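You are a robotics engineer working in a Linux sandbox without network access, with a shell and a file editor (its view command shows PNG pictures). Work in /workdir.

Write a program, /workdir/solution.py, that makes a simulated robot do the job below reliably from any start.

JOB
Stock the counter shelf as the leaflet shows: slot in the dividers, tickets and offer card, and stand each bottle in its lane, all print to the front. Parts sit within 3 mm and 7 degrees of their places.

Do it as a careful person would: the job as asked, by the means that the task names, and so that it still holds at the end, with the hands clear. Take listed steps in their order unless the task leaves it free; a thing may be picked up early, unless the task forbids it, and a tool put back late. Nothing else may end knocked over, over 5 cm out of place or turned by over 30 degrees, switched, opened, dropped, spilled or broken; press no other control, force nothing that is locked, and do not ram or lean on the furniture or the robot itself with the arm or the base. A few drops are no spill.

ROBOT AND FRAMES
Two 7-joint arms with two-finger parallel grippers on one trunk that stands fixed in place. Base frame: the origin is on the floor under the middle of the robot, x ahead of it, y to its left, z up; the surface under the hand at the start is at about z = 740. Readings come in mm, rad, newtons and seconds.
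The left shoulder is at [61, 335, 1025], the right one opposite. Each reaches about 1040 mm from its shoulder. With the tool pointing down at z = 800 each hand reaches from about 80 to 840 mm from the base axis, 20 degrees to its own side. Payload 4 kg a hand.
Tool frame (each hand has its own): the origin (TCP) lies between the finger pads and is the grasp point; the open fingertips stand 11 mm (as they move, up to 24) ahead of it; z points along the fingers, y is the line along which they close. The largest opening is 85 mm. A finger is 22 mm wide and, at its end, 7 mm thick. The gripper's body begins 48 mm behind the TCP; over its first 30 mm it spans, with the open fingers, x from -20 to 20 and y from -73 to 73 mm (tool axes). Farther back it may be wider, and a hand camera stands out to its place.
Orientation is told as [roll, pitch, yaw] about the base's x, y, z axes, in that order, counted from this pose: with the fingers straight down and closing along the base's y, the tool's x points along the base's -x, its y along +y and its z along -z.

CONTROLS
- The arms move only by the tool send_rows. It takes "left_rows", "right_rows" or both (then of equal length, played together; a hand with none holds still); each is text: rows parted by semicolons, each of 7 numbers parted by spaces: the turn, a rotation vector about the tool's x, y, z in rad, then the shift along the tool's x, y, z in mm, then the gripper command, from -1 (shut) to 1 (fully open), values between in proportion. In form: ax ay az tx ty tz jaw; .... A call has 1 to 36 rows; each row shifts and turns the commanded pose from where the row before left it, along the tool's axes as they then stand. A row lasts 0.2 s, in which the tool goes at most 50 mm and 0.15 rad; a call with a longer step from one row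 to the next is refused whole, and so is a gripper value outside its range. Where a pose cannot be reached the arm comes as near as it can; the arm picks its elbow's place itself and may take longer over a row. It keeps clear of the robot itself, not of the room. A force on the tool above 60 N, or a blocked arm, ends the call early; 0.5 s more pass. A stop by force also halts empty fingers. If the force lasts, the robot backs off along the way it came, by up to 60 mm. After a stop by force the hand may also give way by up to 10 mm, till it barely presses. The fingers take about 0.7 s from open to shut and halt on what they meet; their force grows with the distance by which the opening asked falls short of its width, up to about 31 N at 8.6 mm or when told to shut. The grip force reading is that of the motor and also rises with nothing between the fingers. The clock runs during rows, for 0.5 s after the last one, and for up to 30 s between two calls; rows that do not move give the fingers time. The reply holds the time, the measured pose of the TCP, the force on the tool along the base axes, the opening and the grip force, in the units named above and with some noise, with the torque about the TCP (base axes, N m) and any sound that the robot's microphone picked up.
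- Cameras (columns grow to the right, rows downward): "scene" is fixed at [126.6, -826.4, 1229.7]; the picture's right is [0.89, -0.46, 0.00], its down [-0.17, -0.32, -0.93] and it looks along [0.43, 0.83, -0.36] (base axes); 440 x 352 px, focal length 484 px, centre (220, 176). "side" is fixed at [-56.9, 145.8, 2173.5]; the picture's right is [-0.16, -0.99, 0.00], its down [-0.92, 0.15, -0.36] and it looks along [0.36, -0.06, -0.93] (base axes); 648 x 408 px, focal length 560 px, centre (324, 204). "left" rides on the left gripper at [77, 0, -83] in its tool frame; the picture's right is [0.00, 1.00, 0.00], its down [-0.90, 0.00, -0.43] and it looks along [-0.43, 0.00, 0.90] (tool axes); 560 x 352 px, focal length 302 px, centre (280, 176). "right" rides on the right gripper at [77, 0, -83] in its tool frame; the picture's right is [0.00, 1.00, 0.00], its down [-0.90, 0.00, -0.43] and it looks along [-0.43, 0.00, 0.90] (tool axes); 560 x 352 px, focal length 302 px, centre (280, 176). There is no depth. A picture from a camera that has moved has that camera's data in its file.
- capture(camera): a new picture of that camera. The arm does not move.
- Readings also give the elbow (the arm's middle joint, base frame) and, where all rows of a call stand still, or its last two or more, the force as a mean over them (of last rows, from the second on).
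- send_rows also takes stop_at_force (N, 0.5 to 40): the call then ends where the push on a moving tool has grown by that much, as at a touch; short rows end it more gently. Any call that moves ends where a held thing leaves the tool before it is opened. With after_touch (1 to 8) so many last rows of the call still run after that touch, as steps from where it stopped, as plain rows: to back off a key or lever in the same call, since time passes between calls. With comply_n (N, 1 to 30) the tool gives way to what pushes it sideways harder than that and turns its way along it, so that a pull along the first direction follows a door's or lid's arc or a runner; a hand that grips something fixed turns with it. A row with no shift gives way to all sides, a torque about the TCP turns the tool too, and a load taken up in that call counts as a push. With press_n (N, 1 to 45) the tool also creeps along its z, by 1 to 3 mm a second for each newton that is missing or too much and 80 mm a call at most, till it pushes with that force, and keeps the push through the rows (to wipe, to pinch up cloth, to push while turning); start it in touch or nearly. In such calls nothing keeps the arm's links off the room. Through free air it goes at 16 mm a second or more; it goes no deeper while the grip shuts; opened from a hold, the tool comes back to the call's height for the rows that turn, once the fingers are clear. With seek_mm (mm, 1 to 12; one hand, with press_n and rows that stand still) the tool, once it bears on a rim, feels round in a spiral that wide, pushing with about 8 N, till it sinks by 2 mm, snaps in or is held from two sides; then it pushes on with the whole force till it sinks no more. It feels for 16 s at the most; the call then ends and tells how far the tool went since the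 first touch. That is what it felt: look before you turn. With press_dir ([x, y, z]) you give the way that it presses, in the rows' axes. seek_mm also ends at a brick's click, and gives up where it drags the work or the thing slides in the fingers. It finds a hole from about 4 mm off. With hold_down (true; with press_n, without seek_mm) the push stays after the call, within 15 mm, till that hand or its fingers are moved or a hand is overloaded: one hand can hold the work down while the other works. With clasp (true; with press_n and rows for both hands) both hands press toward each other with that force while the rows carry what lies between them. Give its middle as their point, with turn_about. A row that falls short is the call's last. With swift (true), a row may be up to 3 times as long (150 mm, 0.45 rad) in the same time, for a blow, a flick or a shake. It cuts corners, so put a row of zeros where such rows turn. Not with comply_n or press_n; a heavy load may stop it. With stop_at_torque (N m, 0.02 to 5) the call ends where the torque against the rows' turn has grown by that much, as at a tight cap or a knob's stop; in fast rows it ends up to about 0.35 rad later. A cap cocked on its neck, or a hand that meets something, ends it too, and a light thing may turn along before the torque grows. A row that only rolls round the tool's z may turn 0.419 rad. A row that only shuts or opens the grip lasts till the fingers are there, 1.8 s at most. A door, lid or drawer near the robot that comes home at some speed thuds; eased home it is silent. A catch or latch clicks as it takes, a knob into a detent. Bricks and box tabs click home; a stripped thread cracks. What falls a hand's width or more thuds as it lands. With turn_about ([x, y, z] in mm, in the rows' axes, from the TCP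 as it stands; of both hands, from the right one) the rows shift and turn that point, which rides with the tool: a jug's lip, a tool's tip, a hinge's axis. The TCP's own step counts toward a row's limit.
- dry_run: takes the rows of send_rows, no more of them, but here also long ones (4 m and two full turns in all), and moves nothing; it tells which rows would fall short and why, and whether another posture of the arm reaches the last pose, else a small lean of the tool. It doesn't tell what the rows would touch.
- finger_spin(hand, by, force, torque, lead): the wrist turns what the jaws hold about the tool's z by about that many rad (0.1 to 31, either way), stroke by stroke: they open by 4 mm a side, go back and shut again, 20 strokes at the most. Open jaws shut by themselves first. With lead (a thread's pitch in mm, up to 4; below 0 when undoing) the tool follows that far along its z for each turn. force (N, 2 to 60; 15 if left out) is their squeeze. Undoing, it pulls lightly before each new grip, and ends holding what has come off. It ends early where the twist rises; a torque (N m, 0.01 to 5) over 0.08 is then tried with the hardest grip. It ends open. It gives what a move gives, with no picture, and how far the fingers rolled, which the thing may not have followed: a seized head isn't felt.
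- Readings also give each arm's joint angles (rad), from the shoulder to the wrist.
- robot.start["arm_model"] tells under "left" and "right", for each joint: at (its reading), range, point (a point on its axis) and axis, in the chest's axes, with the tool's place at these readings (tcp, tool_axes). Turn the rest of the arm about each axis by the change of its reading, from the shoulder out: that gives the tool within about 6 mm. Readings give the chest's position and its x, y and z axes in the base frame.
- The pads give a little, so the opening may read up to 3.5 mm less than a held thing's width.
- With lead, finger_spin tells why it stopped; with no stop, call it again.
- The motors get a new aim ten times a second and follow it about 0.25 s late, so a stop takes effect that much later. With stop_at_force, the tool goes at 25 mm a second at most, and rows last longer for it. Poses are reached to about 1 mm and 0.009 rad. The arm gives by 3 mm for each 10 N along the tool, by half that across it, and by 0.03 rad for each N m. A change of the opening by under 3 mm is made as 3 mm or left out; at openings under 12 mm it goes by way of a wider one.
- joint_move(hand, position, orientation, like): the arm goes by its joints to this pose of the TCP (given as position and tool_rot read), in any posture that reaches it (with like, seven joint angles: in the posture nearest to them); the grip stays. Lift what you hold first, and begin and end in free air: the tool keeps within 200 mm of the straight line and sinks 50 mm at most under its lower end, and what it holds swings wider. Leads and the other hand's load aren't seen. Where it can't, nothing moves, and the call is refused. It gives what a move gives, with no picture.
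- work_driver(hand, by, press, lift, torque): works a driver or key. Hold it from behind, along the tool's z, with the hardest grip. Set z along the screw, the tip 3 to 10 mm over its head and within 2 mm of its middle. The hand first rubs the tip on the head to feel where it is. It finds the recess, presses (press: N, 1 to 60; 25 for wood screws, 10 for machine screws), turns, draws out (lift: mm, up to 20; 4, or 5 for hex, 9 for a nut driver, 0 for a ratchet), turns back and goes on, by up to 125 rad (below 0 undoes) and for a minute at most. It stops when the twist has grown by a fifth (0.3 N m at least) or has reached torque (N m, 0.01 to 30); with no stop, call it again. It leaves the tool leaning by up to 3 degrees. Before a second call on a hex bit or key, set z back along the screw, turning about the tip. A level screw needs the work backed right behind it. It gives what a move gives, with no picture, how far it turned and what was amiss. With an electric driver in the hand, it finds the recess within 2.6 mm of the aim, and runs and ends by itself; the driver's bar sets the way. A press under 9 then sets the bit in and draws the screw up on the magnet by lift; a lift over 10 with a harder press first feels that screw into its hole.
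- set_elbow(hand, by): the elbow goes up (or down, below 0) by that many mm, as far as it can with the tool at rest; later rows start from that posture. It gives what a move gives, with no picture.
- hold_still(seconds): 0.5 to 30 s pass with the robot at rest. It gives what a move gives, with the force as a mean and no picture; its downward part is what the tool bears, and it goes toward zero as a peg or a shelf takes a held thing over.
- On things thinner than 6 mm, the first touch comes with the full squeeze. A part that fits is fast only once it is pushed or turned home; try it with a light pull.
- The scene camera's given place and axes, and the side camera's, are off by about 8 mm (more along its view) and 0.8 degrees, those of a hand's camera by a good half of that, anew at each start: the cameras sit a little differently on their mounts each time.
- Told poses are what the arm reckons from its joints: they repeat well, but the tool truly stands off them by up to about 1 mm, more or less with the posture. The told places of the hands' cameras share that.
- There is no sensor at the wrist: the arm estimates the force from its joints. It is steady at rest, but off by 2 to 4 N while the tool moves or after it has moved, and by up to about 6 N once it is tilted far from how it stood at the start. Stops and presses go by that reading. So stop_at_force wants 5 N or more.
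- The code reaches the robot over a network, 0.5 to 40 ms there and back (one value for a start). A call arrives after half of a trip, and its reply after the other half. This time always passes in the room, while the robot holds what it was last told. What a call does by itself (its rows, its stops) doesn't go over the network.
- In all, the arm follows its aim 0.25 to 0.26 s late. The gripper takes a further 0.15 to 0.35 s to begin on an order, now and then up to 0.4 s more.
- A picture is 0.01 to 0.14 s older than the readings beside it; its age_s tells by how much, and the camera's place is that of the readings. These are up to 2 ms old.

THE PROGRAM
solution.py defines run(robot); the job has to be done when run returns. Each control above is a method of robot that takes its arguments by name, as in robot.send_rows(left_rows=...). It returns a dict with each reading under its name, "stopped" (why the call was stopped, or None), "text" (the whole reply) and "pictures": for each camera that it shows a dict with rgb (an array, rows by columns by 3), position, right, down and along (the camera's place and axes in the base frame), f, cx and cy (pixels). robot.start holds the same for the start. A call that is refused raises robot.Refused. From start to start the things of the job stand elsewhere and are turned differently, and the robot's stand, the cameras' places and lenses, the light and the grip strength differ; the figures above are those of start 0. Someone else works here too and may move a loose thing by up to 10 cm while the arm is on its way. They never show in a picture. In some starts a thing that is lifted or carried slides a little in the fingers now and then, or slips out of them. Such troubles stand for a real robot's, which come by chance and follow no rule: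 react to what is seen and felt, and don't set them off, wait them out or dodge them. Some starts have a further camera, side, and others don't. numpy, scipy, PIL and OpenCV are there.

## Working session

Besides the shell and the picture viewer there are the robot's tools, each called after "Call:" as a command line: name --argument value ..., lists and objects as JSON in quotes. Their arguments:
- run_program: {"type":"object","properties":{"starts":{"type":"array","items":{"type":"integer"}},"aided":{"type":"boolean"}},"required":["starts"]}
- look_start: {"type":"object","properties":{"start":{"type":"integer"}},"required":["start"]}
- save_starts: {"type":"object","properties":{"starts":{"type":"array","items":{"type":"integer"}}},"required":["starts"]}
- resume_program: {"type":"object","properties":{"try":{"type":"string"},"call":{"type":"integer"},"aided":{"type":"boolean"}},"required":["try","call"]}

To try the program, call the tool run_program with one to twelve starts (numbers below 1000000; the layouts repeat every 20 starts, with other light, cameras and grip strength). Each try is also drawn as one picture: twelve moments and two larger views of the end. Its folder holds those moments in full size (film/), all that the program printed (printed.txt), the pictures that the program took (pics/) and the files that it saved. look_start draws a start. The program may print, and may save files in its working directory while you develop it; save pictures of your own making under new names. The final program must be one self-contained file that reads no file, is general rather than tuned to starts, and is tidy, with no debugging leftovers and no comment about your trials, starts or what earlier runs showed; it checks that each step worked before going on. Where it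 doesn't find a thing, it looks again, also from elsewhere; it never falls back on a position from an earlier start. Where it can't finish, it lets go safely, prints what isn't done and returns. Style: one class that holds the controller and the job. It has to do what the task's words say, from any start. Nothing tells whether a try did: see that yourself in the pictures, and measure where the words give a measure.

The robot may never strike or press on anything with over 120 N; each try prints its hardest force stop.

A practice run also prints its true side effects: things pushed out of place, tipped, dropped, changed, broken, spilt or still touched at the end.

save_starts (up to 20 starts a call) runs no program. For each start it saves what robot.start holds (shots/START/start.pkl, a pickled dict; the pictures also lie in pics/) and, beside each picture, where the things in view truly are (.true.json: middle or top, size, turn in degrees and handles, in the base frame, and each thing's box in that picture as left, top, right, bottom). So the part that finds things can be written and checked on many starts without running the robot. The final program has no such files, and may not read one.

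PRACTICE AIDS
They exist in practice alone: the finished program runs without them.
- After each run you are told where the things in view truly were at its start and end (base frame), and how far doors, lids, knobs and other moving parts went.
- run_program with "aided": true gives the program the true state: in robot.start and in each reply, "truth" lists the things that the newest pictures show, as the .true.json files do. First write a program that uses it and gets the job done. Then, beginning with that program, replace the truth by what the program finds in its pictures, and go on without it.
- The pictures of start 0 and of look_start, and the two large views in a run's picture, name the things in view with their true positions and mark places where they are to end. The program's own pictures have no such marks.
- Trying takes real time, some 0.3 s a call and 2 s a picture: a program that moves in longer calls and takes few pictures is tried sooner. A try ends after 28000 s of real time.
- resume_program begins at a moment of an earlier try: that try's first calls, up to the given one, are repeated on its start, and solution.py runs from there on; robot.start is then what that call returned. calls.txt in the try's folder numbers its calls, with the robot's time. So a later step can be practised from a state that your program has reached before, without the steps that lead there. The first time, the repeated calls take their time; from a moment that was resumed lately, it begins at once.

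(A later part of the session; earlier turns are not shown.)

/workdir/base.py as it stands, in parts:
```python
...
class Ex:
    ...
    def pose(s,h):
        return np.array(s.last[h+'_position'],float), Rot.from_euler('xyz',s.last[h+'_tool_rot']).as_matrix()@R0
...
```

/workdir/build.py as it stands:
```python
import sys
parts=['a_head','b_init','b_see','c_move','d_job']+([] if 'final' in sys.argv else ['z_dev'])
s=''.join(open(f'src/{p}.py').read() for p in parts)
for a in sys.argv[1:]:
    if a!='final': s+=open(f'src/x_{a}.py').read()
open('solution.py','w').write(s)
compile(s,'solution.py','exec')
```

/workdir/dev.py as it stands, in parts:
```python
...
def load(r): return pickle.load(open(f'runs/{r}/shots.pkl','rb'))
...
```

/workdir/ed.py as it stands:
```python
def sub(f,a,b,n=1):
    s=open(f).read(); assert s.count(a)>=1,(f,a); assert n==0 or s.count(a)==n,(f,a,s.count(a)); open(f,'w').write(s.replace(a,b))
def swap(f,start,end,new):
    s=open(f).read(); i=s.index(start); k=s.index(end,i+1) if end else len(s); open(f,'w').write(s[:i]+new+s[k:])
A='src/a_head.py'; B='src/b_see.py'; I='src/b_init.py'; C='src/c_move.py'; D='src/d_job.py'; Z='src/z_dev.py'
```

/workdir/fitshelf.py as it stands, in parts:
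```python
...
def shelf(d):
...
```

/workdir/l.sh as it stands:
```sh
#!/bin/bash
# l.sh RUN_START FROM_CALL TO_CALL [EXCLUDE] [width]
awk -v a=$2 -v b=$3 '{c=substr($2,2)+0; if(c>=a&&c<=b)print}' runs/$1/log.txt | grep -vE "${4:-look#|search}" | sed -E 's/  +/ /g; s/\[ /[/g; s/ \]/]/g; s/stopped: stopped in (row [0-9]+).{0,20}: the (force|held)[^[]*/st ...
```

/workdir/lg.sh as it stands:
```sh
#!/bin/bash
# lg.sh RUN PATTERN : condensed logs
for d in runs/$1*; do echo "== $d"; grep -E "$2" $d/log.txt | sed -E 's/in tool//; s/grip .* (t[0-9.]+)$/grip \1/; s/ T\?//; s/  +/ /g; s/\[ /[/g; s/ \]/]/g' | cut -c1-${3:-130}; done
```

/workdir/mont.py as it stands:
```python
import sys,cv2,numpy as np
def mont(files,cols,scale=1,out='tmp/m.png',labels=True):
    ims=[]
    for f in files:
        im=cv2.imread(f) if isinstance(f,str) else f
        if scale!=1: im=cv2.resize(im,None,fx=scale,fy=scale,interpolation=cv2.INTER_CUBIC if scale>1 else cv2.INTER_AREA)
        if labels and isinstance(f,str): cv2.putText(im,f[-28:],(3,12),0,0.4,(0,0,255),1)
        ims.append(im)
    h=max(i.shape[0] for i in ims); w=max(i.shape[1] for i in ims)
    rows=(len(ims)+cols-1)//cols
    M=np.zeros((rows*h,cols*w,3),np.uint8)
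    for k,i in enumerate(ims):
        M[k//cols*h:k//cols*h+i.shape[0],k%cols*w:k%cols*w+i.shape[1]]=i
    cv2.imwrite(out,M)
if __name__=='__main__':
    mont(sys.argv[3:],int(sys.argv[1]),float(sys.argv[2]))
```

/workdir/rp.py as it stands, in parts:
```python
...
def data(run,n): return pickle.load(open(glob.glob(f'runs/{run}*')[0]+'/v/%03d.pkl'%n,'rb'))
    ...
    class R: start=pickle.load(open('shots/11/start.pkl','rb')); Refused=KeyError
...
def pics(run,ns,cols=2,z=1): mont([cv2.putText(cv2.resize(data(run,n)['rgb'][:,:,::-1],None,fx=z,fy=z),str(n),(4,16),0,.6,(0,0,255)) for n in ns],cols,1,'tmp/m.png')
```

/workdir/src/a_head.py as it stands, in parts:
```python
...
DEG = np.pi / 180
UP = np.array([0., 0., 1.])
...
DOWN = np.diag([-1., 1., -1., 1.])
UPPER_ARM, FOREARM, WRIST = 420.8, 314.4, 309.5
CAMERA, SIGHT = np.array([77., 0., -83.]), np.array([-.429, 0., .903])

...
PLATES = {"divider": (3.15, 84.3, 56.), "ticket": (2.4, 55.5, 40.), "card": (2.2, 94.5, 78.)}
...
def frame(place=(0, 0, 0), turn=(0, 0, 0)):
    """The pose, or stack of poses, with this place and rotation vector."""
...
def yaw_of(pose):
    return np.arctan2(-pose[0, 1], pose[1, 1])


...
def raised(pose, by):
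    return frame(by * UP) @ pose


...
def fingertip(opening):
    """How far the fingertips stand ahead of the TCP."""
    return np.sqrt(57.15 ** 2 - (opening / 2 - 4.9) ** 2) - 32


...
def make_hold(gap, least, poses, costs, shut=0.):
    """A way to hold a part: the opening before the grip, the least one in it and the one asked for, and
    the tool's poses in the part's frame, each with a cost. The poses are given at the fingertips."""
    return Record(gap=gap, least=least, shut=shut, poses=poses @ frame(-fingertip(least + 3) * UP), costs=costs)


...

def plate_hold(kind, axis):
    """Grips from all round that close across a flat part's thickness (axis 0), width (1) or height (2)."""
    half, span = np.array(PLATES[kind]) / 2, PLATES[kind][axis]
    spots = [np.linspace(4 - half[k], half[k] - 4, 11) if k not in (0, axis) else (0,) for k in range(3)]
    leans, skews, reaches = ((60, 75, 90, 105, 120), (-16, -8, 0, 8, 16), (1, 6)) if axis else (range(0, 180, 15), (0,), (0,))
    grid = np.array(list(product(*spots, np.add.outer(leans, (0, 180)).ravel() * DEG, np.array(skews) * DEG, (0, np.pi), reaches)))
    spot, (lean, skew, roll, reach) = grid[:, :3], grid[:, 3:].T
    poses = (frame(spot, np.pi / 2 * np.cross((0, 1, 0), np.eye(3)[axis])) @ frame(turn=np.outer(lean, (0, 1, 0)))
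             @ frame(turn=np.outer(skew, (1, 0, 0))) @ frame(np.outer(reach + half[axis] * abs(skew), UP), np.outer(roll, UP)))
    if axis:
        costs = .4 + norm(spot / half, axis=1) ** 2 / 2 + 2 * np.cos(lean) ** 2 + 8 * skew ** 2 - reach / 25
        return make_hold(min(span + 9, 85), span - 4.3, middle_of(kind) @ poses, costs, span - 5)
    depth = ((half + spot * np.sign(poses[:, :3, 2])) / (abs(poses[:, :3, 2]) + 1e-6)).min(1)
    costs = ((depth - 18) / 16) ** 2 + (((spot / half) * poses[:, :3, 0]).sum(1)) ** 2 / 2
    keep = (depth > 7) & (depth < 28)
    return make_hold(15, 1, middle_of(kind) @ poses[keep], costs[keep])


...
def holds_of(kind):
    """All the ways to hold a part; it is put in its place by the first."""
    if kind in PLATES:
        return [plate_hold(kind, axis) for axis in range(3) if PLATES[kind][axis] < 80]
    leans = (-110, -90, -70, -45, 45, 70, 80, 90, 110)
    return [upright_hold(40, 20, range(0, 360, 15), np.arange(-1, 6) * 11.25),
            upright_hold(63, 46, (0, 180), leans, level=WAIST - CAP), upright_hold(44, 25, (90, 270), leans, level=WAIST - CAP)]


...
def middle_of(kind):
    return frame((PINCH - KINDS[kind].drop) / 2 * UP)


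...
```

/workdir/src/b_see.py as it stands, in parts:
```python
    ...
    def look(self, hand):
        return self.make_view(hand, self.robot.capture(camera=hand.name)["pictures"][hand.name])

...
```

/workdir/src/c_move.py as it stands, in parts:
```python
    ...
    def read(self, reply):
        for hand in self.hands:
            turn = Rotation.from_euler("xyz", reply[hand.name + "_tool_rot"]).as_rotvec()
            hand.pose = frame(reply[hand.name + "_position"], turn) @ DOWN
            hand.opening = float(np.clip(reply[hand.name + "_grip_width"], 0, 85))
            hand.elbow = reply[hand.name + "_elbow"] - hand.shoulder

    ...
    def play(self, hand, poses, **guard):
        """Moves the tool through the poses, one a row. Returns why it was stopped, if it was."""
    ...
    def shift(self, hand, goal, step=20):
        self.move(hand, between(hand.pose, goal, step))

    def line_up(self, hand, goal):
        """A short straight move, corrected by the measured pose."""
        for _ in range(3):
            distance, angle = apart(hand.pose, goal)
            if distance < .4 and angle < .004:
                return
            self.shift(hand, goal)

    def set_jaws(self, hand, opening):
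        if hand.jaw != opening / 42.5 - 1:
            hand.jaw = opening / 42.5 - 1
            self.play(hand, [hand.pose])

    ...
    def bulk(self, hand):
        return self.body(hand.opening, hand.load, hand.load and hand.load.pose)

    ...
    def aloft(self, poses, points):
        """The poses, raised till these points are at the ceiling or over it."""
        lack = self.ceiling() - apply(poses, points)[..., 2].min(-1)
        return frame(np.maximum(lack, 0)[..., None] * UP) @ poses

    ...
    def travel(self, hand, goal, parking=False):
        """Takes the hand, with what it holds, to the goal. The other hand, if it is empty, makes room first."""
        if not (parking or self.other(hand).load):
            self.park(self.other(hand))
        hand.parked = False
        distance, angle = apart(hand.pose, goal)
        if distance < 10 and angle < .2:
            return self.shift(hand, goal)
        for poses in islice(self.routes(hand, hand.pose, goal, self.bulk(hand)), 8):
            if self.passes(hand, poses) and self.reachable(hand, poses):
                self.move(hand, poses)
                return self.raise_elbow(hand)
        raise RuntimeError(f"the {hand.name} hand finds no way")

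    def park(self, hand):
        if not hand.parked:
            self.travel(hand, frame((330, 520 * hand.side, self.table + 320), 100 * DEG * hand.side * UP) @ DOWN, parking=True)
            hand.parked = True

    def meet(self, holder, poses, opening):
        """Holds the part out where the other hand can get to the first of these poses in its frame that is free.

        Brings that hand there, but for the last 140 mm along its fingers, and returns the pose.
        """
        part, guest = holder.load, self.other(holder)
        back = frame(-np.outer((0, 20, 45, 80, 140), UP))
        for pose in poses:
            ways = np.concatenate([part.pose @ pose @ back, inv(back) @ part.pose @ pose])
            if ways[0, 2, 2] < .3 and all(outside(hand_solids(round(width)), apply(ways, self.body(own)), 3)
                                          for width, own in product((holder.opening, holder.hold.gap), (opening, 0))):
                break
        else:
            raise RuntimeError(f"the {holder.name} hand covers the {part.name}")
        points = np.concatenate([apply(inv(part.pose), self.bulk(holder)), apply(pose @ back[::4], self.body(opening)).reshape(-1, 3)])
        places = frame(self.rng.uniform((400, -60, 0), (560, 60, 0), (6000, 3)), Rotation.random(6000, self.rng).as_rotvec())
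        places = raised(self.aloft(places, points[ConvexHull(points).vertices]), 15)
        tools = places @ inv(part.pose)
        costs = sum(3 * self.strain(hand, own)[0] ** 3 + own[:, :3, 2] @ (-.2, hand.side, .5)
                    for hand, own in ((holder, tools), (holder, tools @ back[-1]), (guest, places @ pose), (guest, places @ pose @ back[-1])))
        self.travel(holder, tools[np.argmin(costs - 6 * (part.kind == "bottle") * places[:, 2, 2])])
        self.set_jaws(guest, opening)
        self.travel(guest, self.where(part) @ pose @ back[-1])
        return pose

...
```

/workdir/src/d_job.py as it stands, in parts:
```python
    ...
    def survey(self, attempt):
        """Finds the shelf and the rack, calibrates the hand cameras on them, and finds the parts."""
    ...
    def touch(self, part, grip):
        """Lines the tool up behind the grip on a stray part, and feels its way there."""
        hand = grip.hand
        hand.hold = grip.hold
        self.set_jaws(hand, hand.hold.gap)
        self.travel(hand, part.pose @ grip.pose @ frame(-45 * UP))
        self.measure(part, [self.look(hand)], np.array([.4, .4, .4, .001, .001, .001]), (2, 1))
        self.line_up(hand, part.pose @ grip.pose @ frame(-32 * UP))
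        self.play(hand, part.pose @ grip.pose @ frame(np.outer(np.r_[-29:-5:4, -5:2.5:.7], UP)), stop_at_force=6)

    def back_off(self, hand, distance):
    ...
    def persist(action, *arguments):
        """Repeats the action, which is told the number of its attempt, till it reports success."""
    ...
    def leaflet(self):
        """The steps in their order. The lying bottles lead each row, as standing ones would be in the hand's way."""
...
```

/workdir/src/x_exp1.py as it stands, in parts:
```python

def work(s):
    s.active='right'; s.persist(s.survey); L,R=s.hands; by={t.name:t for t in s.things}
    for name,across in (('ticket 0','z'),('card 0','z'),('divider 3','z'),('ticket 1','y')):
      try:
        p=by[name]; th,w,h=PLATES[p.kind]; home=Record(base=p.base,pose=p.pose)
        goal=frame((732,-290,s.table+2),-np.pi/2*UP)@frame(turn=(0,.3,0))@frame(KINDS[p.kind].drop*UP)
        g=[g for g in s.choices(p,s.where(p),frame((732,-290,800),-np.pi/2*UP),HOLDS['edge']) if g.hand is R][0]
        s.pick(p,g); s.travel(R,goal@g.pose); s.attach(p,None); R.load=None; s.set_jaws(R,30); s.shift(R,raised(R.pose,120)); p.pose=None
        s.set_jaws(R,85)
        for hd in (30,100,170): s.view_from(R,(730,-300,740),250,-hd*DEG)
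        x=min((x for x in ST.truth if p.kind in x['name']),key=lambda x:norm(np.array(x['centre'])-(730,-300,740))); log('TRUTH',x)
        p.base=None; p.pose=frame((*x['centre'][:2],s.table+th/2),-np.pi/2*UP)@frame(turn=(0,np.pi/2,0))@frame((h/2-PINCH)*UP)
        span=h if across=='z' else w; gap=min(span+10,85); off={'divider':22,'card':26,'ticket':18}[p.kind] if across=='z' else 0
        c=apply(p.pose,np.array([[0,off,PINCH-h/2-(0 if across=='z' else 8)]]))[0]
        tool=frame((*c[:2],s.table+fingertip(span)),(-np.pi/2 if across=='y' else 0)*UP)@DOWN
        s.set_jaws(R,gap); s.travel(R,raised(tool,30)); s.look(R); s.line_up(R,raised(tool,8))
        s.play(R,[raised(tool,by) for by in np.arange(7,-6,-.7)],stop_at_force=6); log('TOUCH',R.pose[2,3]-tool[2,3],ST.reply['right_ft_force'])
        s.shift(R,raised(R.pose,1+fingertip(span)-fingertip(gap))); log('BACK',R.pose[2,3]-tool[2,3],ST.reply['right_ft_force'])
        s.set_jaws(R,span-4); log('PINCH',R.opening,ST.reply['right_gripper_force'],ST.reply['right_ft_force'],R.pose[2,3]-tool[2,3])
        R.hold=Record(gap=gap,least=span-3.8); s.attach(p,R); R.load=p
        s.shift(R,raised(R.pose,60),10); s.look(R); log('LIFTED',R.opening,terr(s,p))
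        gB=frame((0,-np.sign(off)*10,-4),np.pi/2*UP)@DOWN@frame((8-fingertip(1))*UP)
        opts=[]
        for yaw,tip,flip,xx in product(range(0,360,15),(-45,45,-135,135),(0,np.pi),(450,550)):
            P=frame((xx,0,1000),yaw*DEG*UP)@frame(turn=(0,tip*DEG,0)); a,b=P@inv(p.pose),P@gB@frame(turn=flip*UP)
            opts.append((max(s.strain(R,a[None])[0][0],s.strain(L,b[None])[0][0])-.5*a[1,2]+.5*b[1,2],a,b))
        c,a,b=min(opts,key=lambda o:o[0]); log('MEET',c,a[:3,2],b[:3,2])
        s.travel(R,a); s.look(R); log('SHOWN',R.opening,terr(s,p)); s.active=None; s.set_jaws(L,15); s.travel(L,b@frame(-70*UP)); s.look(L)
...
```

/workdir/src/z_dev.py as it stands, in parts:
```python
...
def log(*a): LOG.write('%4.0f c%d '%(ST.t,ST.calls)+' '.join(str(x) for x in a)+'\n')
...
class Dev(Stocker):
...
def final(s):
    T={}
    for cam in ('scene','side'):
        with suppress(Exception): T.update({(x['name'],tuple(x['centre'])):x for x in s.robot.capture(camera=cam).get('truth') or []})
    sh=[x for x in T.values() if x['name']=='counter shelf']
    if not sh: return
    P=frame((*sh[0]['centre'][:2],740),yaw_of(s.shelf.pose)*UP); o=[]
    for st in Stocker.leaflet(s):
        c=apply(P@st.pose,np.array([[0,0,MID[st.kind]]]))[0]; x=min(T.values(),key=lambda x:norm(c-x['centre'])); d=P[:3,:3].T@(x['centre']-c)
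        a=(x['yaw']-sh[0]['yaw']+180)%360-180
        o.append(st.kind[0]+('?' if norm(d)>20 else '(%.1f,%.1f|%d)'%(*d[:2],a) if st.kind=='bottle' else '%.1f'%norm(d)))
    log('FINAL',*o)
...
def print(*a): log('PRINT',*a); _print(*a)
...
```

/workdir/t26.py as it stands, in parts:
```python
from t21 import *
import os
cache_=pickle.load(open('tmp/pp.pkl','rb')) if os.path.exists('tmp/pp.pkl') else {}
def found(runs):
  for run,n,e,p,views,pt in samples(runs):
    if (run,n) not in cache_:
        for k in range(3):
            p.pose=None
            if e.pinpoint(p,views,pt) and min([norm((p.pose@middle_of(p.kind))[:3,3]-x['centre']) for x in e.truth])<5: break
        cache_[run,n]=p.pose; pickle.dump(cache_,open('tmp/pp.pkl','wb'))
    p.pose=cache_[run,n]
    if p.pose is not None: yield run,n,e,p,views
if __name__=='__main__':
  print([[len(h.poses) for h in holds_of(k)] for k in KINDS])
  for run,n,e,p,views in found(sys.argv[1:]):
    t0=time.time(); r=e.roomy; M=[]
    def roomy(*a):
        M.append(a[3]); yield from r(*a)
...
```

```bash
cd /workdir && cat tmp/t27.txt | cut -c1-100; ./l.sh 021_start31 0 48 "search" 230 | awk '!/DRY/ || k++%8==0'; sed -n 1,30p runs/021_start31/calls.txt | cut -c1-150 | grep -v -E "capture|dry_run"
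```

```text
009_start21 missing [] b18 b0 g24 g11 y26 y4 r57 r80 r43 r79 r39 r59 r43 r75 b21 b0
009_start24 missing [] b19 b0 g21 g9 y30 y9 r51 r104 r51 r88 r61 r88 r63 r92 b23 b0
009_start20 missing [] b36 b1 g27 g8 y33 y14 r52 r108 r54 r90 r41 r116 r57 r106 b38 b3
009_start22 missing [] b24 b4 g23 g10 y39 y23 r31 r117 r43 r82 r44 r89 r34 r92 b37 b0
009_start23 missing [] b28 b5 g31 g7 y30 y12 r46 r133 r58 r120 r59 r106 r40 r74 b37 b14
009_start25 missing [] b15 b9 g22 g14 y27 y7 r56 r108 r64 r110 r66 r124 r57 r120 b29 b3
009_start26 missing ['green'] b19 b1 g13 g11 y22 y3 r56 r120 r44 r78 r41 r94 r44 r83 b17 b0
009_start27 missing [] b15 b5 g25 g8 y43 y8 r45 r109 r35 r94 r36 r101 r34 r97 b20 b2
009_start28 missing [] b25 b19 g14 g12 y38 y20 r45 r110 r34 r90 r42 r109 r47 r115 b34 b11
009_start29 missing ['green'] b14 b9 g14 g14 y9 y0 r43 r97 r39 r90 r54 r80 r31 r56 b11 b0
c6 look#1 left [401.3 240.6 1054.1] y45.0 t0.0 w 85.0 q567 [0. 1.3 2.1] model -1.9 s0.19
c9 look#2 left [589.3 248.5 1036.5] y149.9 t0.2 w 85.0 q567 [-0.1 1.5 0.4] model -0.2 s0.38
c12 look#3 left [564.5 68.3 1017.9] y-175.0 t0.1 w 85.0 q567 [-0.2 1.5 -0.5] model 0.7 s0.50
c13 DRY left hand would fall short: row 18, 19, 20, 21, 22, 23 (row 18: the arm would meet the other arm; short by 7.0 mm and 0.052 rad; no clear posture reaches the last pose from here; it does with the tool turned by [-0.035, -0
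c20 PRINT Setback: the left hand finds no way
c23 look#4 left [374. 247.2 1054.1] y45.2 t0.3 w 85.0 q567 [0. 1.3 2.1] model -1.9 s0.18
c26 look#5 left [577.3 232.5 1036.2] y149.7 t0.1 w 85.0 q567 [-0.1 1.4 0.4] model -0.2 s0.34
c29 look#6 left [541.3 56.3 1018.5] y-175.0 t0.2 w 85.0 q567 [-0.2 1.5 -0.5] model 0.8 s0.43
c32 look#7 left [417.7 -87.6 986.] y78.9 t17.1 w 85.0 q567 [0.3 1.3 0.6] model -0.5 s0.28
c35 look#8 left [417.1 -31. 1018.3] y14.9 t0.2 w 85.0 q567 [0.2 1.4 1.9] model -1.9 s0.23
c41 look#9 right [396.2 -271.8 1054.8] y-45.1 t0.1 w 85.0 q567 [-0.7 1.8 -3.1] model 2.0 s0.25
c42 DRY right hand would fall short: row 6, 7, 8, 9, 10, 11, 12, 13, 14, 15, 16, 17, 18, 19 (row 6: joint 6, 7 at its end (1 is at the shoulder); short by 11.0 mm and 0.087 rad; another posture of the arm reaches the last pose)
 File "solution.py", line 1541, in run
 try: s=Dev(Wrap(robot)); s.work(); final(s)
 ~~~~~^^^
 File "solution.py", line 1532, in final
 P=frame((*sh[0]['centre'][:2],740),yaw_of(s.shelf.pose)*UP); o=[]
 ~~~~~~^^^^^^^^^^^^^^
 File "solution.py", line 83, in yaw_of
 return np.arctan2(-pose[0, 1], pose[1, 1])
 ~~~~^^^^^^
TypeError: 'NoneType' object is not subscriptable

2 5.5 s send_rows
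3 6.3 s set_elbow
5 9.5 s send_rows
8 15.1 s send_rows
11 17.9 s send_rows
22 25.4 s send_rows
25 31.0 s send_rows
28 33.8 s send_rows
```

```bash
cd /workdir && ./lg.sh 021_start35 "DROP|LOCATE|TOUCH|TAKEN|EXAM|HANDED|PRINT|stopped|END" 150
```

```text
== runs/021_start35
 127 c58 stopped: stopped in row 18 (left hand): the force on the tool changed by as much as [2.9, 85.3] [[512.6, 132.0, 810.2]]
 164 c79 DROP divider 3 18 [438.6 63. 987.7] y-40.0 t180.0
 164 c79 PRINT Setback: dropped
 227 c111 LOCATE divider 3 None [420.6 60.7 743.6] y-6.3 t99.6 slope 10 Terr [0. -1.4 0.6] -0 tt81 #24
 252 c121 TOUCH right gap 0 tilt 0 at [-0.5 0.4 0.4] F [-0.8, -0.6, 3.8] Terr [-0.5 -0.9 0.9] -0 tt81
 256 c124 PRINT Setback: the right hand fell short by 7 mm
 295 c144 LOCATE divider 3 None [420.7 60.9 743.5] y-6.1 t99.8 slope 10 Terr [0.1 -1.2 0.6] -0 tt81 #31
 320 c153 TOUCH right gap 0 tilt 0 at [-0.2 -0.6 0.6] F [0.3, -0.9, 2.5] Terr [-0.4 -1. 0.9] -0 tt81
 326 c156 PRINT Setback: the right hand fell short by 6 mm
 367 c177 LOCATE divider 3 None [385.3 64.2 749.4] y174.0 t79.9 slope 10 Terr [1. -0.7 0.3] 180 tt81 #38
 385 c185 TOUCH left gap 0 tilt 0 at [0. 0.3 0.7] F [1.2, 0.5, 4.5] Terr [0.9 -0.5 0.8] 180 tt81
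 388 c187 stopped: stopped in row 11 (left hand): the force on the tool changed by as much as [0.0, 0.0] [[403.5, 39.5, 772.9]]
 429 c208 LOCATE divider 3 None [385.3 63.7 749.7] y173.9 t80.3 slope 10 Terr [1. -1.2 0.7] 180 tt81 #45
 445 c214 TOUCH left gap 0 tilt 0 at [0. 0.5 0.6] F [0.8, 1.3, 5.3] Terr [1. -1.1 0.8] 180 tt81
 451 c217 PRINT Setback: the left hand fell short by 7 mm
 490 c238 LOCATE divider 3 None [385.2 63.2 749.8] y-6.1 t79.9 slope 10 Terr [0.8 -0.7 0.6] -0 tt81 #52
 515 c247 TOUCH right gap 0 tilt 0 at [0.1 0. -0.] F [-0.4, -0.6, 3.4] Terr [0.1 0.5 0.3] -0 tt81
 521 c250 PRINT Setback: the right hand fell short by 7 mm
 560 c270 LOCATE divider 3 None [420.5 58.1 744.1] y-6.2 t99.2 slope 9 Terr [0.8 -1. 1.] -0 tt81 #59
 578 c278 TOUCH left gap 0 tilt 0 at [0.4 -0.4 0.8] F [1.2, 0.2, 2.2] Terr [0.7 -0.7 0.9] -0 tt81
 582 c280 stopped: stopped in row 13 (left hand): the force on the tool changed by as much as [0.0, 0.0] [[400.9, 31.7, 773.1]]
 620 c301 LOCATE divider 3 None [420.3 57.9 743.9] y174.0 t99.3 slope 9 Terr [0.7 -1.2 0.8] -180 tt81 #66
 637 c308 TOUCH left gap 0 tilt 0 at [0.7 -0.6 0.4] F [1.0, 2.2, 5.7] Terr [0.6 -1.1 0.9] -180 tt81
 643 c311 PRINT Setback: the left hand fell short by 6 mm
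 682 c331 LOCATE divider 3 None [384.9 60.8 749.6] y174.1 t80.5 slope 10 Terr [0.6 -1. 0.7] -180 tt81 #73
 708 c340 TOUCH right gap 0 tilt 0 at [0. -0.8 0.5] F [-0.1, -1.8, 3.2] Terr [0.1 -0.8 0.9] -180 tt81
 751 c363 LOCATE divider 3 None [384.8 59.8 749.6] y174.3 t80.0 slope 10 Terr [0.5 -0.9 0.5] -180 tt81 #80
 769 c371 TOUCH left gap 0 tilt 0 at [0.2 0.6 0.4] F [1.1, 0.2, 2.9] Terr [0.6 -0.7 0.8] -180 tt81
 812 c395 LOCATE divider 3 None [420.2 56.5 744.] y174.3 t99.2 slope 9 Terr [0.5 -0.7 0.9] -180 tt81 #87
 836 c402 TOUCH right gap 0 tilt 0 at [0.2 -0.2 0.8] F [0.4, -0.8, 2.2] Terr [-0.2 -0.6 1.1] -180 tt81
 842 c405 PRINT Setback: the right hand fell short by 6 mm
 842 c405 PRINT Stopped, as there were too many setbacks. Not done: divider, divider, divider, blue ticket, green ticket, yellow ticket, red ticket, r
 849 c409 END real 1547
```

Call:
save_starts --starts '[31,32]'

```text
shots/31: start.pkl, pics/000_scene.true.json, pics/000_right.true.json, pics/000_left.true.json, pics/000_side.true.json
shots/32: start.pkl, pics/000_scene.true.json, pics/000_right.true.json, pics/000_left.true.json, pics/000_side.true.json
```

```bash
cd /workdir && python -c "
from rp import *
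pics('021_start35',(22,23,24,25,39,60),3)
for f in sorted(glob.glob('shots/*/start.pkl'),key=lambda f:int(f.split('/')[1]))[-8:]:
    s=pickle.load(open(f,'rb')); print(f[6:8],*[(np.round(s[h+'_joint angles'],1).tolist(),np.round(s[h+'_elbow']).astype(int).tolist()) for h in ('left','right')],np.round(s['chest position']))
print([ (j['range']) for j in s['arm_model']['left']['joints']] if 'joints' in s['arm_model']['left'] else s['arm_model']['left'].keys())
"
```

```text
14 ([-0.3, 0.6, -0.9, 1.5, 0.5, 1.3, 2.5], [266, 402, 1384]) ([-0.3, 0.5, -0.9, 1.4, 0.4, 1.5, 2.6], [238, -392, 1401]) [   0.    0. 1025.]
15 ([0.1, 0.6, -0.6, 1.3, 0.3, 1.4, 2.5], [291, 314, 1376]) ([-0.3, 0.5, -0.9, 1.4, 0.3, 1.4, 2.6], [229, -394, 1405]) [  -0.    0. 1025.]
16 ([-0.5, 0.4, -1.2, 1.5, 0.4, 1.5, 2.4], [196, 408, 1415]) ([-0.6, 0.3, -1.3, 1.5, 0.3, 1.5, 2.5], [149, -409, 1429]) [   0.    0. 1025.]
17 ([-0.5, 0.6, -1.2, 1.5, 0.5, 1.4, 2.4], [253, 439, 1383]) ([-0.3, 0.5, -0.9, 1.5, 0.4, 1.3, 2.5], [250, -405, 1393]) [   0.    0. 1025.]
18 ([-0.0, 0.5, -0.6, 1.3, 0.3, 1.4, 2.5], [269, 340, 1390]) ([-0.4, 0.5, -1.1, 1.4, 0.5, 1.5, 2.5], [248, -426, 1389]) [  -0.   -0. 1025.]
19 ([-0.1, 0.3, -0.7, 1.5, 0.2, 1.4, 2.5], [191, 344, 1425]) ([-0.6, 0.7, -1.3, 1.4, 0.7, 1.5, 2.4], [276, -480, 1353]) [   0.    0. 1025.]
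31 ([0.3, 0.4, -0.4, 1.4, 0.1, 1.4, 2.5], [200, 297, 1420]) ([0.7, 0.5, 1.2, 1.5, -0.5, 1.4, -2.6], [233, -204, 1387]) [   0.    0. 1025.]
32 ([0.4, 0.5, -0.3, 1.4, 0.2, 1.3, 2.4], [243, 256, 1396]) ([0.6, 0.5, 1.1, 1.6, -0.5, 1.3, -2.5], [235, -226, 1393]) [   0.   -0. 1025.]
dict_keys(['at', 'range', 'point', 'axis', 'slides', 'tcp', 'tool_axes'])
```

View /workdir/tmp/m.png

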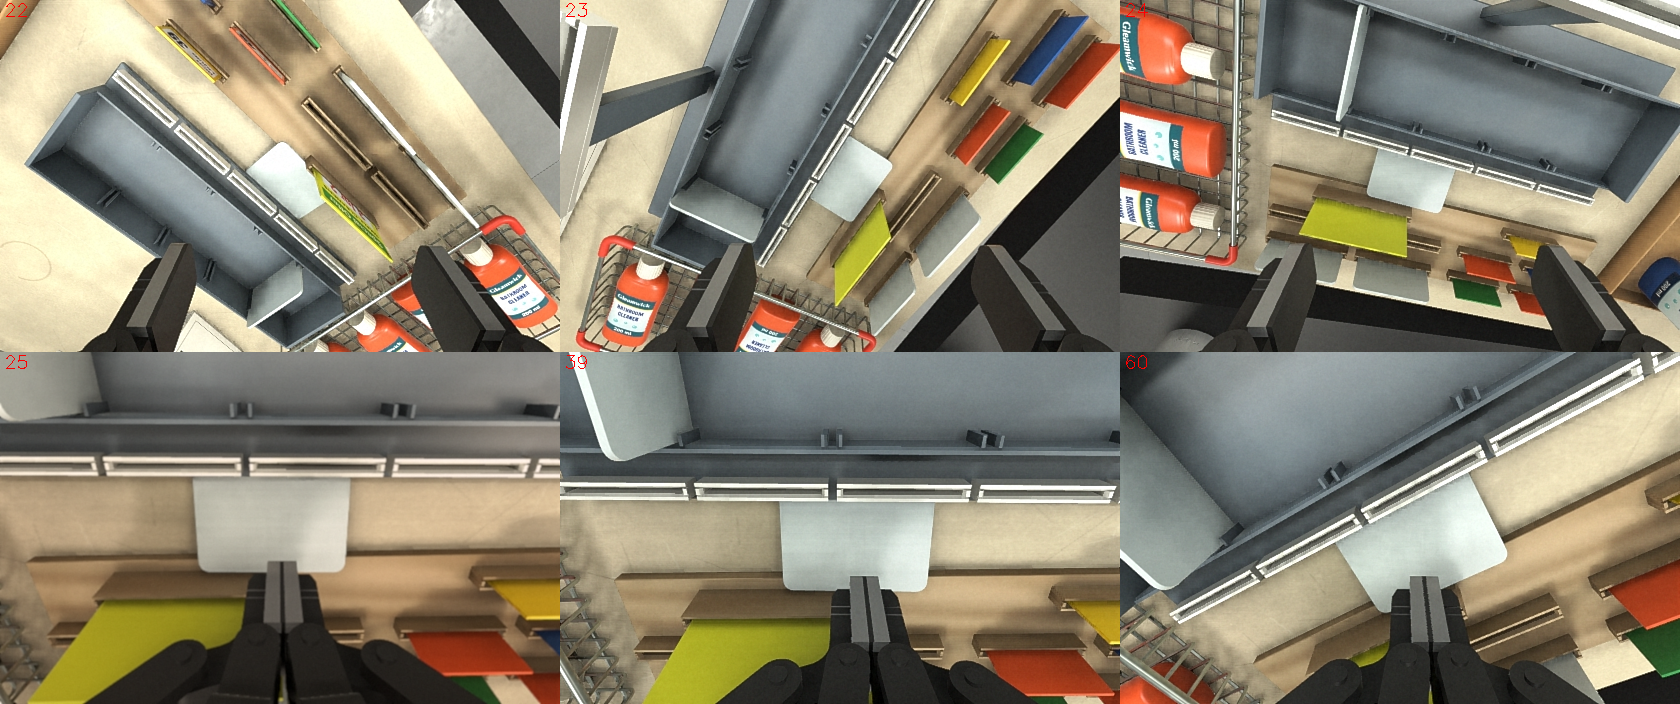

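```bash
cd /workdir && cat mkstate.py | cut -c1-250; python -c "
import pickle,numpy as np
s=pickle.load(open('shots/31/start.pkl','rb')); m=s['arm_model']['left']; print(np.round(m['range'],2).tolist()); print(np.round(m['axis'],1).tolist())
m=s['arm_model']['right'];print(np.round(m['axis'],1).tolist())"
```

```text
"python mkstate.py RUN -> src/x_state.py : survey replaced by the saved state of that run"
from rp import *
run=sys.argv[1]; d=data(run,11); H={}
for n in range(11,400):
    x=data(run,n); H.setdefault(x['hand'],(x['mount'],x['gain']))
    if len(H)==2: break
open('src/x_state.py','w').write('''
def _survey(s,attempt):
    things,s.table,H=pickle.loads(%r)
    by={t.name:t for t in s.things}
    for name,kind,col,pose,base in things:
        t=by[name]; t.pose=pose; t.base=base and by[base]; t.colour=col; t.proof=.1
        if kind=='ticket': t.solids=plate_solids(kind,PRODUCTS[col][0])
    for h in s.hands: h.mount.pose,h.gain=H[h.name]
    s.park(s.hands[1]); s.active='left'
    return True
Dev.survey=_survey
'''%pickle.dumps((d['things'],d['table'],H)))
[[-3.05, 3.05], [-2.2, 2.2], [-3.05, 3.05], [0.03, 2.53], [-3.05, 3.05], [-2.04, 2.04], [-3.05, 3.05]]
[[0.0, 0.0, -1.0], [0.3, 1.0, 0.0], [0.3, -0.1, 0.9], [0.6, 0.8, -0.1], [0.8, -0.6, -0.1], [0.6, 0.8, -0.0], [-0.0, 0.0, -1.0]]
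[[0.0, 0.0, 1.0], [-0.6, 0.8, 0.0], [-0.4, -0.3, -0.9], [0.4, 0.8, -0.5], [-0.9, 0.5, 0.2], [0.5, 0.9, -0.0], [0.0, -0.0, 1.0]]
```

```bash
cd /workdir && python - <<'E'
from ed import *
swap(C,'    def park(self, hand):','    def meet(','''    def park(self, hand):
        """Takes the hand aside, and its arm into the posture that the planning counts on."""
        if hand.parked:
            return
        place, yaw = [330, 520 * hand.side, float(self.table + 320)], 100 * DEG * hand.side
        with suppress(RuntimeError):
            self.travel(hand, frame(place, yaw * UP) @ DOWN, parking=True)
        self.shift(hand, raised(self.aloft(raised(hand.pose, -50), self.bulk(hand)), 50))
        try:
            self.read(self.robot.joint_move(hand=hand.name, position=place, orientation=[0, 0, yaw], like=POSTURE))
        except self.robot.Refused as refusal:
            raise RuntimeError(f"the {hand.name} hand cannot make room") from refusal
        hand.parked = True

''')
sub(C,'''        raise RuntimeError(f"the {hand.name} hand finds no way")''','''        if not (parking or hand.load):
            self.park(hand)
        raise RuntimeError(f"the {hand.name} hand finds no way")''')
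sub(A,"CAMERA, SIGHT =","POSTURE = [-.8, .2, -.2, 1.5, 0., 1.5, 2.]\nCAMERA, SIGHT =")
sub('mkstate.py',"d=data(run,11)","d=data(run,int(sys.argv[2]) if len(sys.argv)>2 else 11)")
sub('mkstate.py',"    s.park(s.hands[1]); s.active='left'\n","")
sub(Z,"    if not sh: return","    if not sh or s.shelf.pose is None: return")
open('src/x_exp2.py','w').write('''
def work(s):
    s.survey(0); L,R=s.hands; R.parked=True; p=[t for t in s.things if t.name=='divider 3'][0]; h=L
    def T():
        s.robot.capture(camera='side'); x=[x for x in ST.truth if 'divider' in x['name'] and x['tilt']>20]
        return x and (x[0]['centre'],x[0]['yaw'],x[0]['tilt'])
    def F(): return ST.reply['left_ft_force'],h.pose[:3,3]
    m=(p.pose@middle_of('divider'))[:3,3]; yaw=yaw_of(s.shelf.pose); along=-s.shelf.pose[:3,1]
    s.set_jaws(h,0); tool=frame(m+(8,-15,fingertip(0)+1),(yaw+np.pi/2)*UP)@DOWN
    s.travel(h,raised(tool,30)); log('X start',T())
    for n in (3,6,12):
        s.line_up(h,raised(tool,8)); s.play(h,[raised(tool,by) for by in np.arange(7,-9,-.7)],stop_at_force=6); log('X touch',F())
        for k in range(3):
            s.play(h,frame(np.outer(np.arange(1,4)*2,along))@h.pose,press_n=n); log('X drag',n,F())
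        s.play(h,[raised(h.pose,b) for b in (5,10,20,30,30)]); t=T(); log('X after',t,F())
        if t: tool[:2,3]=np.array(t[0][:2])+(8,-15)
    tool=frame(np.array(t[0])*(1,1,0)+(8,0,s.table+fingertip(0))-along*58,(yaw+np.pi)*UP)@DOWN
    s.travel(h,raised(tool,120)); s.look(h); s.park(h); log('X',ST.reply['left_joint angles'],ST.reply['left_elbow'])
Dev.work=work
''')
E
python mkstate.py 021_start35 25 && python build.py state exp2
```

```text
(no output)
```

Call:
resume_program --try "021_start35" --call 111 --aided true

```text
start 35: the program ran to its end; ended at 285 s after 40 calls; force stops 0; side effects: none; picture: runs/023_start35/film.png
truly, at the start (base frame, mm): counter shelf middle [502.0, 32.0, 827.0], turned -96.0 degrees; shelf divider middle [302.0, 166.0, 776.0], turned -95.0 degrees; shelf divider middle [339.0, 163.0, 776.0], turned -95.0 degrees; shelf divider middle [293.0, 64.0, 776.0], turned -95.0 degrees; shelf divider middle [331.0, 61.0, 776.0], turned -95.0 degrees; shelf ticket middle [317.0, -120.0, 768.0], turned -95.0 degrees; shelf ticket middle [285.0, -37.0, 768.0], turned -95.0 degrees; shelf ticket middle [358.0, -83.0, 768.0], turned -95.0 degrees; shelf ticket middle [279.0, -117.0, 768.0], turned -95.0 degrees; shelf ticket middle [323.0, -40.0, 768.0], turned -95.0 degrees; special offer card middle [373.0, 109.0, 787.0], turned -95.0 degrees; small toilet gel bottle middle [331.0, -263.0, 819.0], turned 175.0 degrees; small toilet gel bottle middle [410.0, -360.0, 819.0], turned 102.0 degrees; small floor cleaner bottle middle [326.0, -349.0, 819.0], turned -23.0 degrees; small floor cleaner bottle middle [517.0, -287.0, 819.0], turned 73.0 degrees; small dish liquid bottle middle [431.0, -274.0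, 819.0], turned -6.0 degrees
truly, at the end (base frame, mm): counter shelf middle [502.0, 32.0, 827.0], turned -96.0 degrees; shelf divider middle [302.0, 171.0, 776.0], turned -94.0 degrees; shelf divider middle [513.0, 133.0, 776.0], turned -6.0 degrees; shelf divider middle [294.0, 70.0, 776.0], turned -94.0 degrees; shelf divider middle [403.0, 69.0, 746.0], turned -96.0 degrees; shelf ticket middle [318.0, -115.0, 768.0], turned -94.0 degrees; shelf ticket middle [287.0, -32.0, 768.0], turned -94.0 degrees; shelf ticket middle [359.0, -77.0, 768.0], turned -94.0 degrees; shelf ticket middle [281.0, -112.0, 768.0], turned -94.0 degrees; shelf ticket middle [324.0, -35.0, 768.0], turned -94.0 degrees; special offer card middle [375.0, 117.0, 787.0], turned -94.0 degrees; small toilet gel bottle middle [331.0, -263.0, 819.0], turned 175.0 degrees; small toilet gel bottle middle [410.0, -360.0, 819.0], turned 102.0 degrees; small floor cleaner bottle middle [326.0, -349.0, 819.0], turned -23.0 degrees; small floor cleaner bottle middle [517.0, -287.0, 819.0], turned 73.0 degrees; small dish liquid bottle middle [431.0, -274.0, 819.0], turned -6.0 degrees
```

```bash
cd /workdir && ./lg.sh 022 " X |rror|END" 150
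```

```text
== runs/022*grep: runs/022*/log.txt: No such file or directory
```

```bash
cd /workdir && ./lg.sh 023 " X |rror|END|stopped" 150
```

```text
== runs/023_start35
 236 c4 X start ([403.0, 64.0, 746.0], -96.0, 81)
 240 c8 stopped: stopped in row 5 (left hand): the force on the tool changed by as much as w [0.0, 14.8] [[412.7, 46.6, 781.8]]
 240 c8 X touch ([3.4, -0.6, 1.0], array([412.7, 46.6, 781.8]))
 241 c9 X drag 3 ([2.8, 0.9, -1.1], array([411.2, 40.9, 780.2]))
 242 c10 X drag 3 ([3.0, 1.7, -0.4], array([410.5, 34.9, 775.1]))
 243 c11 X drag 3 ([0.8, 3.4, -0.9], array([409.6, 28.8, 770.4]))
 245 c13 X after ([402.0, 64.0, 746.0], -96.0, 81) ([1.5, 2.3, -3.4], array([410.7, 29. , 801.1]))
 252 c17 stopped: stopped in row 17 (left hand): the force on the tool changed by as much as [0.0, 14.8] [[409.6, 49.7, 771.0]]
 252 c17 X touch ([2.4, -1.2, -0.5], array([409.6, 49.7, 771.]))
 253 c18 X drag 6 ([2.8, 6.3, 8.4], array([409.6, 49.2, 770.1]))
 254 c19 X drag 6 ([4.1, 4.5, 6.7], array([409.7, 42.6, 770.]))
 255 c20 X drag 6 ([3.4, 5.1, 6.5], array([409. , 36.8, 770.1]))
 257 c22 X after ([403.0, 67.0, 746.0], -96.0, 81) ([1.4, -1.7, -1.6], array([407.8, 34.7, 798.1]))
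 264 c26 stopped: stopped in row 20 (left hand): the force on the tool changed by as much as [0.0, 14.8] [[411.7, 51.9, 770.3]]
 264 c26 X touch ([1.6, -0.1, 0.2], array([411.7, 51.9, 770.3]))
 265 c27 X drag 12 ([1.2, 7.2, 12.5], array([412.4, 49.6, 769.4]))
 266 c28 X drag 12 ([2.9, 7.2, 11.3], array([412.8, 43.7, 769.2]))
 268 c29 X drag 12 ([4.2, 6.9, 10.3], array([412.8, 38.1, 769.3]))
 269 c31 X after ([403.0, 69.0, 746.0], -96.0, 81) ([0.5, 0.7, -4.2], array([409.9, 34.5, 794.]))
 284 c38 X [-0.935, 0.073, -0.349, 1.744, 0.031, 1.33, 1.97] [72.1, 357.0, 1445.0]
 284 c40 END real 443
```

```bash
cd /workdir && export OMP_NUM_THREADS=1 OPENBLAS_NUM_THREADS=1 && python - <<'E'
from ed import *
sub(A,"def plate_hold(kind, axis):","def plate_hold(kind, axis, play):")
sub(A,"make_hold(min(span + 9, 85), span - 4.3, middle_of(kind) @ poses, costs, span - 5)","make_hold(span + play, span - 4.3, middle_of(kind) @ poses, costs + 1 / (1 + play), span - 5)")
sub(A,"make_hold(15, 1, middle_of(kind)","make_hold(round(span + play), 1, middle_of(kind)")
sub(A,"[plate_hold(kind, axis) for axis in range(3) if PLATES[kind][axis] < 80]","[plate_hold(kind, axis, min(play, 85 - PLATES[kind][axis]))\n                for axis, play in ((0, 12), (1, 9), (1, 2), (2, 9), (2, 2)) if PLATES[kind][axis] < 85]")
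sub(D,"        self.play(hand, part.pose @ grip.pose @ frame(np.outer(np.r_[-29:-5:4, -5:2.5:.7], UP)), stop_at_force=6)\n",
'''        if self.play(hand, part.pose @ grip.pose @ frame(np.outer(np.r_[-29:-5:4, -5:3:.7], UP)), stop_at_force=6):
            # A finger that has landed on the part's rim slips off it when the tool is wiggled.
            self.play(hand, hand.pose @ frame([(0, 2.5 * np.sin(phase), 2.5) for phase in np.linspace(0, 2 * np.pi, 25)]))
''')
open('src/x_exp2.py','w').write('''
def work(s):
    s.survey(0); L,R=s.hands; R.parked=True; p=[t for t in s.things if t.name=='divider 3'][0]; step=s.leaflet()[1]
    loc=s.locate; n=[0]
    def locate(p):
        n[0]+=1
        if n[0]>3: raise TimeoutError
        if n[0]>1: loc(p)
    s.locate=locate; s.lost_at=p.pose[:2,3]
    s.persist(s.advance,step); s.park(L); s.park(R)
Dev.work=work
''')
E
python build.py state exp2; python t26.py 020 | sed 's/array//g; s/  */ /g' | grep -E "divider|card"
```

```text
30 12 divider 1 slope 47 0.1s ('left', 15, 'm4', 'c-0.56', 'tool tilt 51', ([ 0., -8., -10.]), ([-0. , 0.5 , 0.87]))
30 24 divider 0 slope 1 1.3s None
30 51 card 0 slope 61 0.0s ('right', 14, 'm4', 'c-0.83', 'tool tilt 33', ([ 0., -9., -21.]), ([-0. , 0.26, 0.97]))
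33 24 divider 0 slope 34 0.0s ('left', 65.0, 'm4', 'c-0.43', 'tool tilt 34', ([ 6., -15., 0.]), ([ 1., -0., 0.]))
33 50 card 0 slope 1 0.0s ('left', 85.0, 'm4', 'c-0.44', 'tool tilt 15', ([6., 7., 0.]), ([ 0.97, -0.26, 0. ]))
34 24 divider 0 slope 90 0.0s ('left', 15, 'm4', 'c-0.95', 'tool tilt 0', ([ 0., 0., -10.]), ([0., 0., 1.]))
34 48 card 0 slope 90 0.0s ('left', 14, 'm4', 'c-1.00', 'tool tilt 0', ([ 0., 0., 21.]), ([ 0., -0., -1.]))
```

Call:
resume_program --try "021_start35" --call 111 --aided true

```text
start 35: the program ran to its end; ended at 377 s after 73 calls; force stops 0; side effects: none; picture: runs/024_start35/film.png
truly, at the start (base frame, mm): counter shelf middle [502.0, 32.0, 827.0], turned -96.0 degrees; shelf divider middle [302.0, 166.0, 776.0], turned -95.0 degrees; shelf divider middle [339.0, 163.0, 776.0], turned -95.0 degrees; shelf divider middle [293.0, 64.0, 776.0], turned -95.0 degrees; shelf divider middle [331.0, 61.0, 776.0], turned -95.0 degrees; shelf ticket middle [317.0, -120.0, 768.0], turned -95.0 degrees; shelf ticket middle [285.0, -37.0, 768.0], turned -95.0 degrees; shelf ticket middle [358.0, -83.0, 768.0], turned -95.0 degrees; shelf ticket middle [279.0, -117.0, 768.0], turned -95.0 degrees; shelf ticket middle [323.0, -40.0, 768.0], turned -95.0 degrees; special offer card middle [373.0, 109.0, 787.0], turned -95.0 degrees; small toilet gel bottle middle [331.0, -263.0, 819.0], turned 175.0 degrees; small toilet gel bottle middle [410.0, -360.0, 819.0], turned 102.0 degrees; small floor cleaner bottle middle [326.0, -349.0, 819.0], turned -23.0 degrees; small floor cleaner bottle middle [517.0, -287.0, 819.0], turned 73.0 degrees; small dish liquid bottle middle [431.0, -274.0, 819.0], turned -6.0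 degrees
truly, at the end (base frame, mm): counter shelf middle [502.0, 32.0, 827.0], turned -96.0 degrees; shelf divider middle [302.0, 166.0, 776.0], turned -95.0 degrees; shelf divider middle [513.0, 133.0, 776.0], turned -6.0 degrees; shelf divider middle [294.0, 64.0, 776.0], turned -95.0 degrees; shelf divider middle [402.0, 62.0, 746.0], turned -96.0 degrees; shelf ticket middle [317.0, -120.0, 768.0], turned -95.0 degrees; shelf ticket middle [286.0, -37.0, 768.0], turned -95.0 degrees; shelf ticket middle [358.0, -83.0, 768.0], turned -95.0 degrees; shelf ticket middle [279.0, -117.0, 768.0], turned -95.0 degrees; shelf ticket middle [323.0, -40.0, 768.0], turned -95.0 degrees; special offer card middle [373.0, 109.0, 787.0], turned -95.0 degrees; small toilet gel bottle middle [331.0, -263.0, 819.0], turned 175.0 degrees; small toilet gel bottle middle [410.0, -360.0, 819.0], turned 102.0 degrees; small floor cleaner bottle middle [326.0, -349.0, 819.0], turned -23.0 degrees; small floor cleaner bottle middle [517.0, -287.0, 819.0], turned 73.0 degrees; small dish liquid bottle middle [431.0, -274.0, 819.0], turned -6.0 degrees
Setback: the fingers missed the divider 3
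Setback: the fingers missed the divider 3
Setback: the fingers missed the divider 3
 attempt):
       ~~~~~~^^^^^^^^^^^^^^^^^^^^^
  File "solution.py", line 1390, in advance
    self.persist(self.regain, part, step)
    ~~~~~~~~~~~~^^^^^^^^^^^^^^^^^^^^^^^^^
  File "solution.py", line 1408, in persist
    if action(*arguments, attempt):
       ~~~~~~^^^^^^^^^^^^^^^^^^^^^
  File "solution.py", line 1315, in regain
    self.locate(part)
    ~~~~~~~~~~~^^^^^^
  File "solution.py", line 1575, in locate
    if n[0]>3: raise TimeoutError
               ^^^^^^^^^^^^^^^^^^
TimeoutError
```

```bash
cd /workdir && echo '#!/bin/bash
./lg.sh ${1:-$(ls runs | tail -1 | cut -c1-3)} "DROP|LOCATE|TOUCH|TAKEN|EXAM|HANDED|PRINT|left the|END|INSPECT|FINAL|rror|SOUND$2" ${3:-135}' > r.sh; chmod +x r.sh; ./r.sh "" "|stopped|DRY|LOWER"
```

```text
== runs/024_start35
 237 c7 stopped: stopped in row 18 (left hand): the force on the tool changed by as much as [85.3, 14.8] [[404.1, 62.9, 752.4]]
 243 c8 TOUCH left gap 85.0 tilt 9 at [0.1 0.2 0.4] F [0.3, 1.0, 3.9] Terr [0.3 0.2 0.7] -0 tt81
 247 c11 TAKEN 85.0 False
 247 c11 PRINT Setback: the fingers missed the divider 3
 283 c30 LOCATE divider 3 None [420.7 60.2 743.7] y-6.1 t99.4 slope 9 Terr [1.1 -0.9 0.7] -0 tt81 #7
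 299 c37 TOUCH left gap 85.0 tilt 9 at [-0.1 0.4 0.3] F [3.5, -1.5, 1.5] Terr [1.2 -0.5 0.7] -0 tt81
 304 c40 TAKEN 85.0 False
 304 c40 PRINT Setback: the fingers missed the divider 3
 342 c59 LOCATE divider 3 None [420.7 59.6 744.] y-6.2 t99.5 slope 9 Terr [1. -1.5 0.9] -0 tt81 #14
 372 c70 TOUCH right gap 85.0 tilt 9 at [-0.1 -0. 0.8] F [-0.7, -0.6, 4.1] Terr [0.6 -0.9 1.] -0 tt81
 377 c73 TAKEN 85.0 False
 377 c73 PRINT Setback: the fingers missed the divider 3
 if n[0]>3: raise TimeoutError
TimeoutError
 377 c73 END real 230
```

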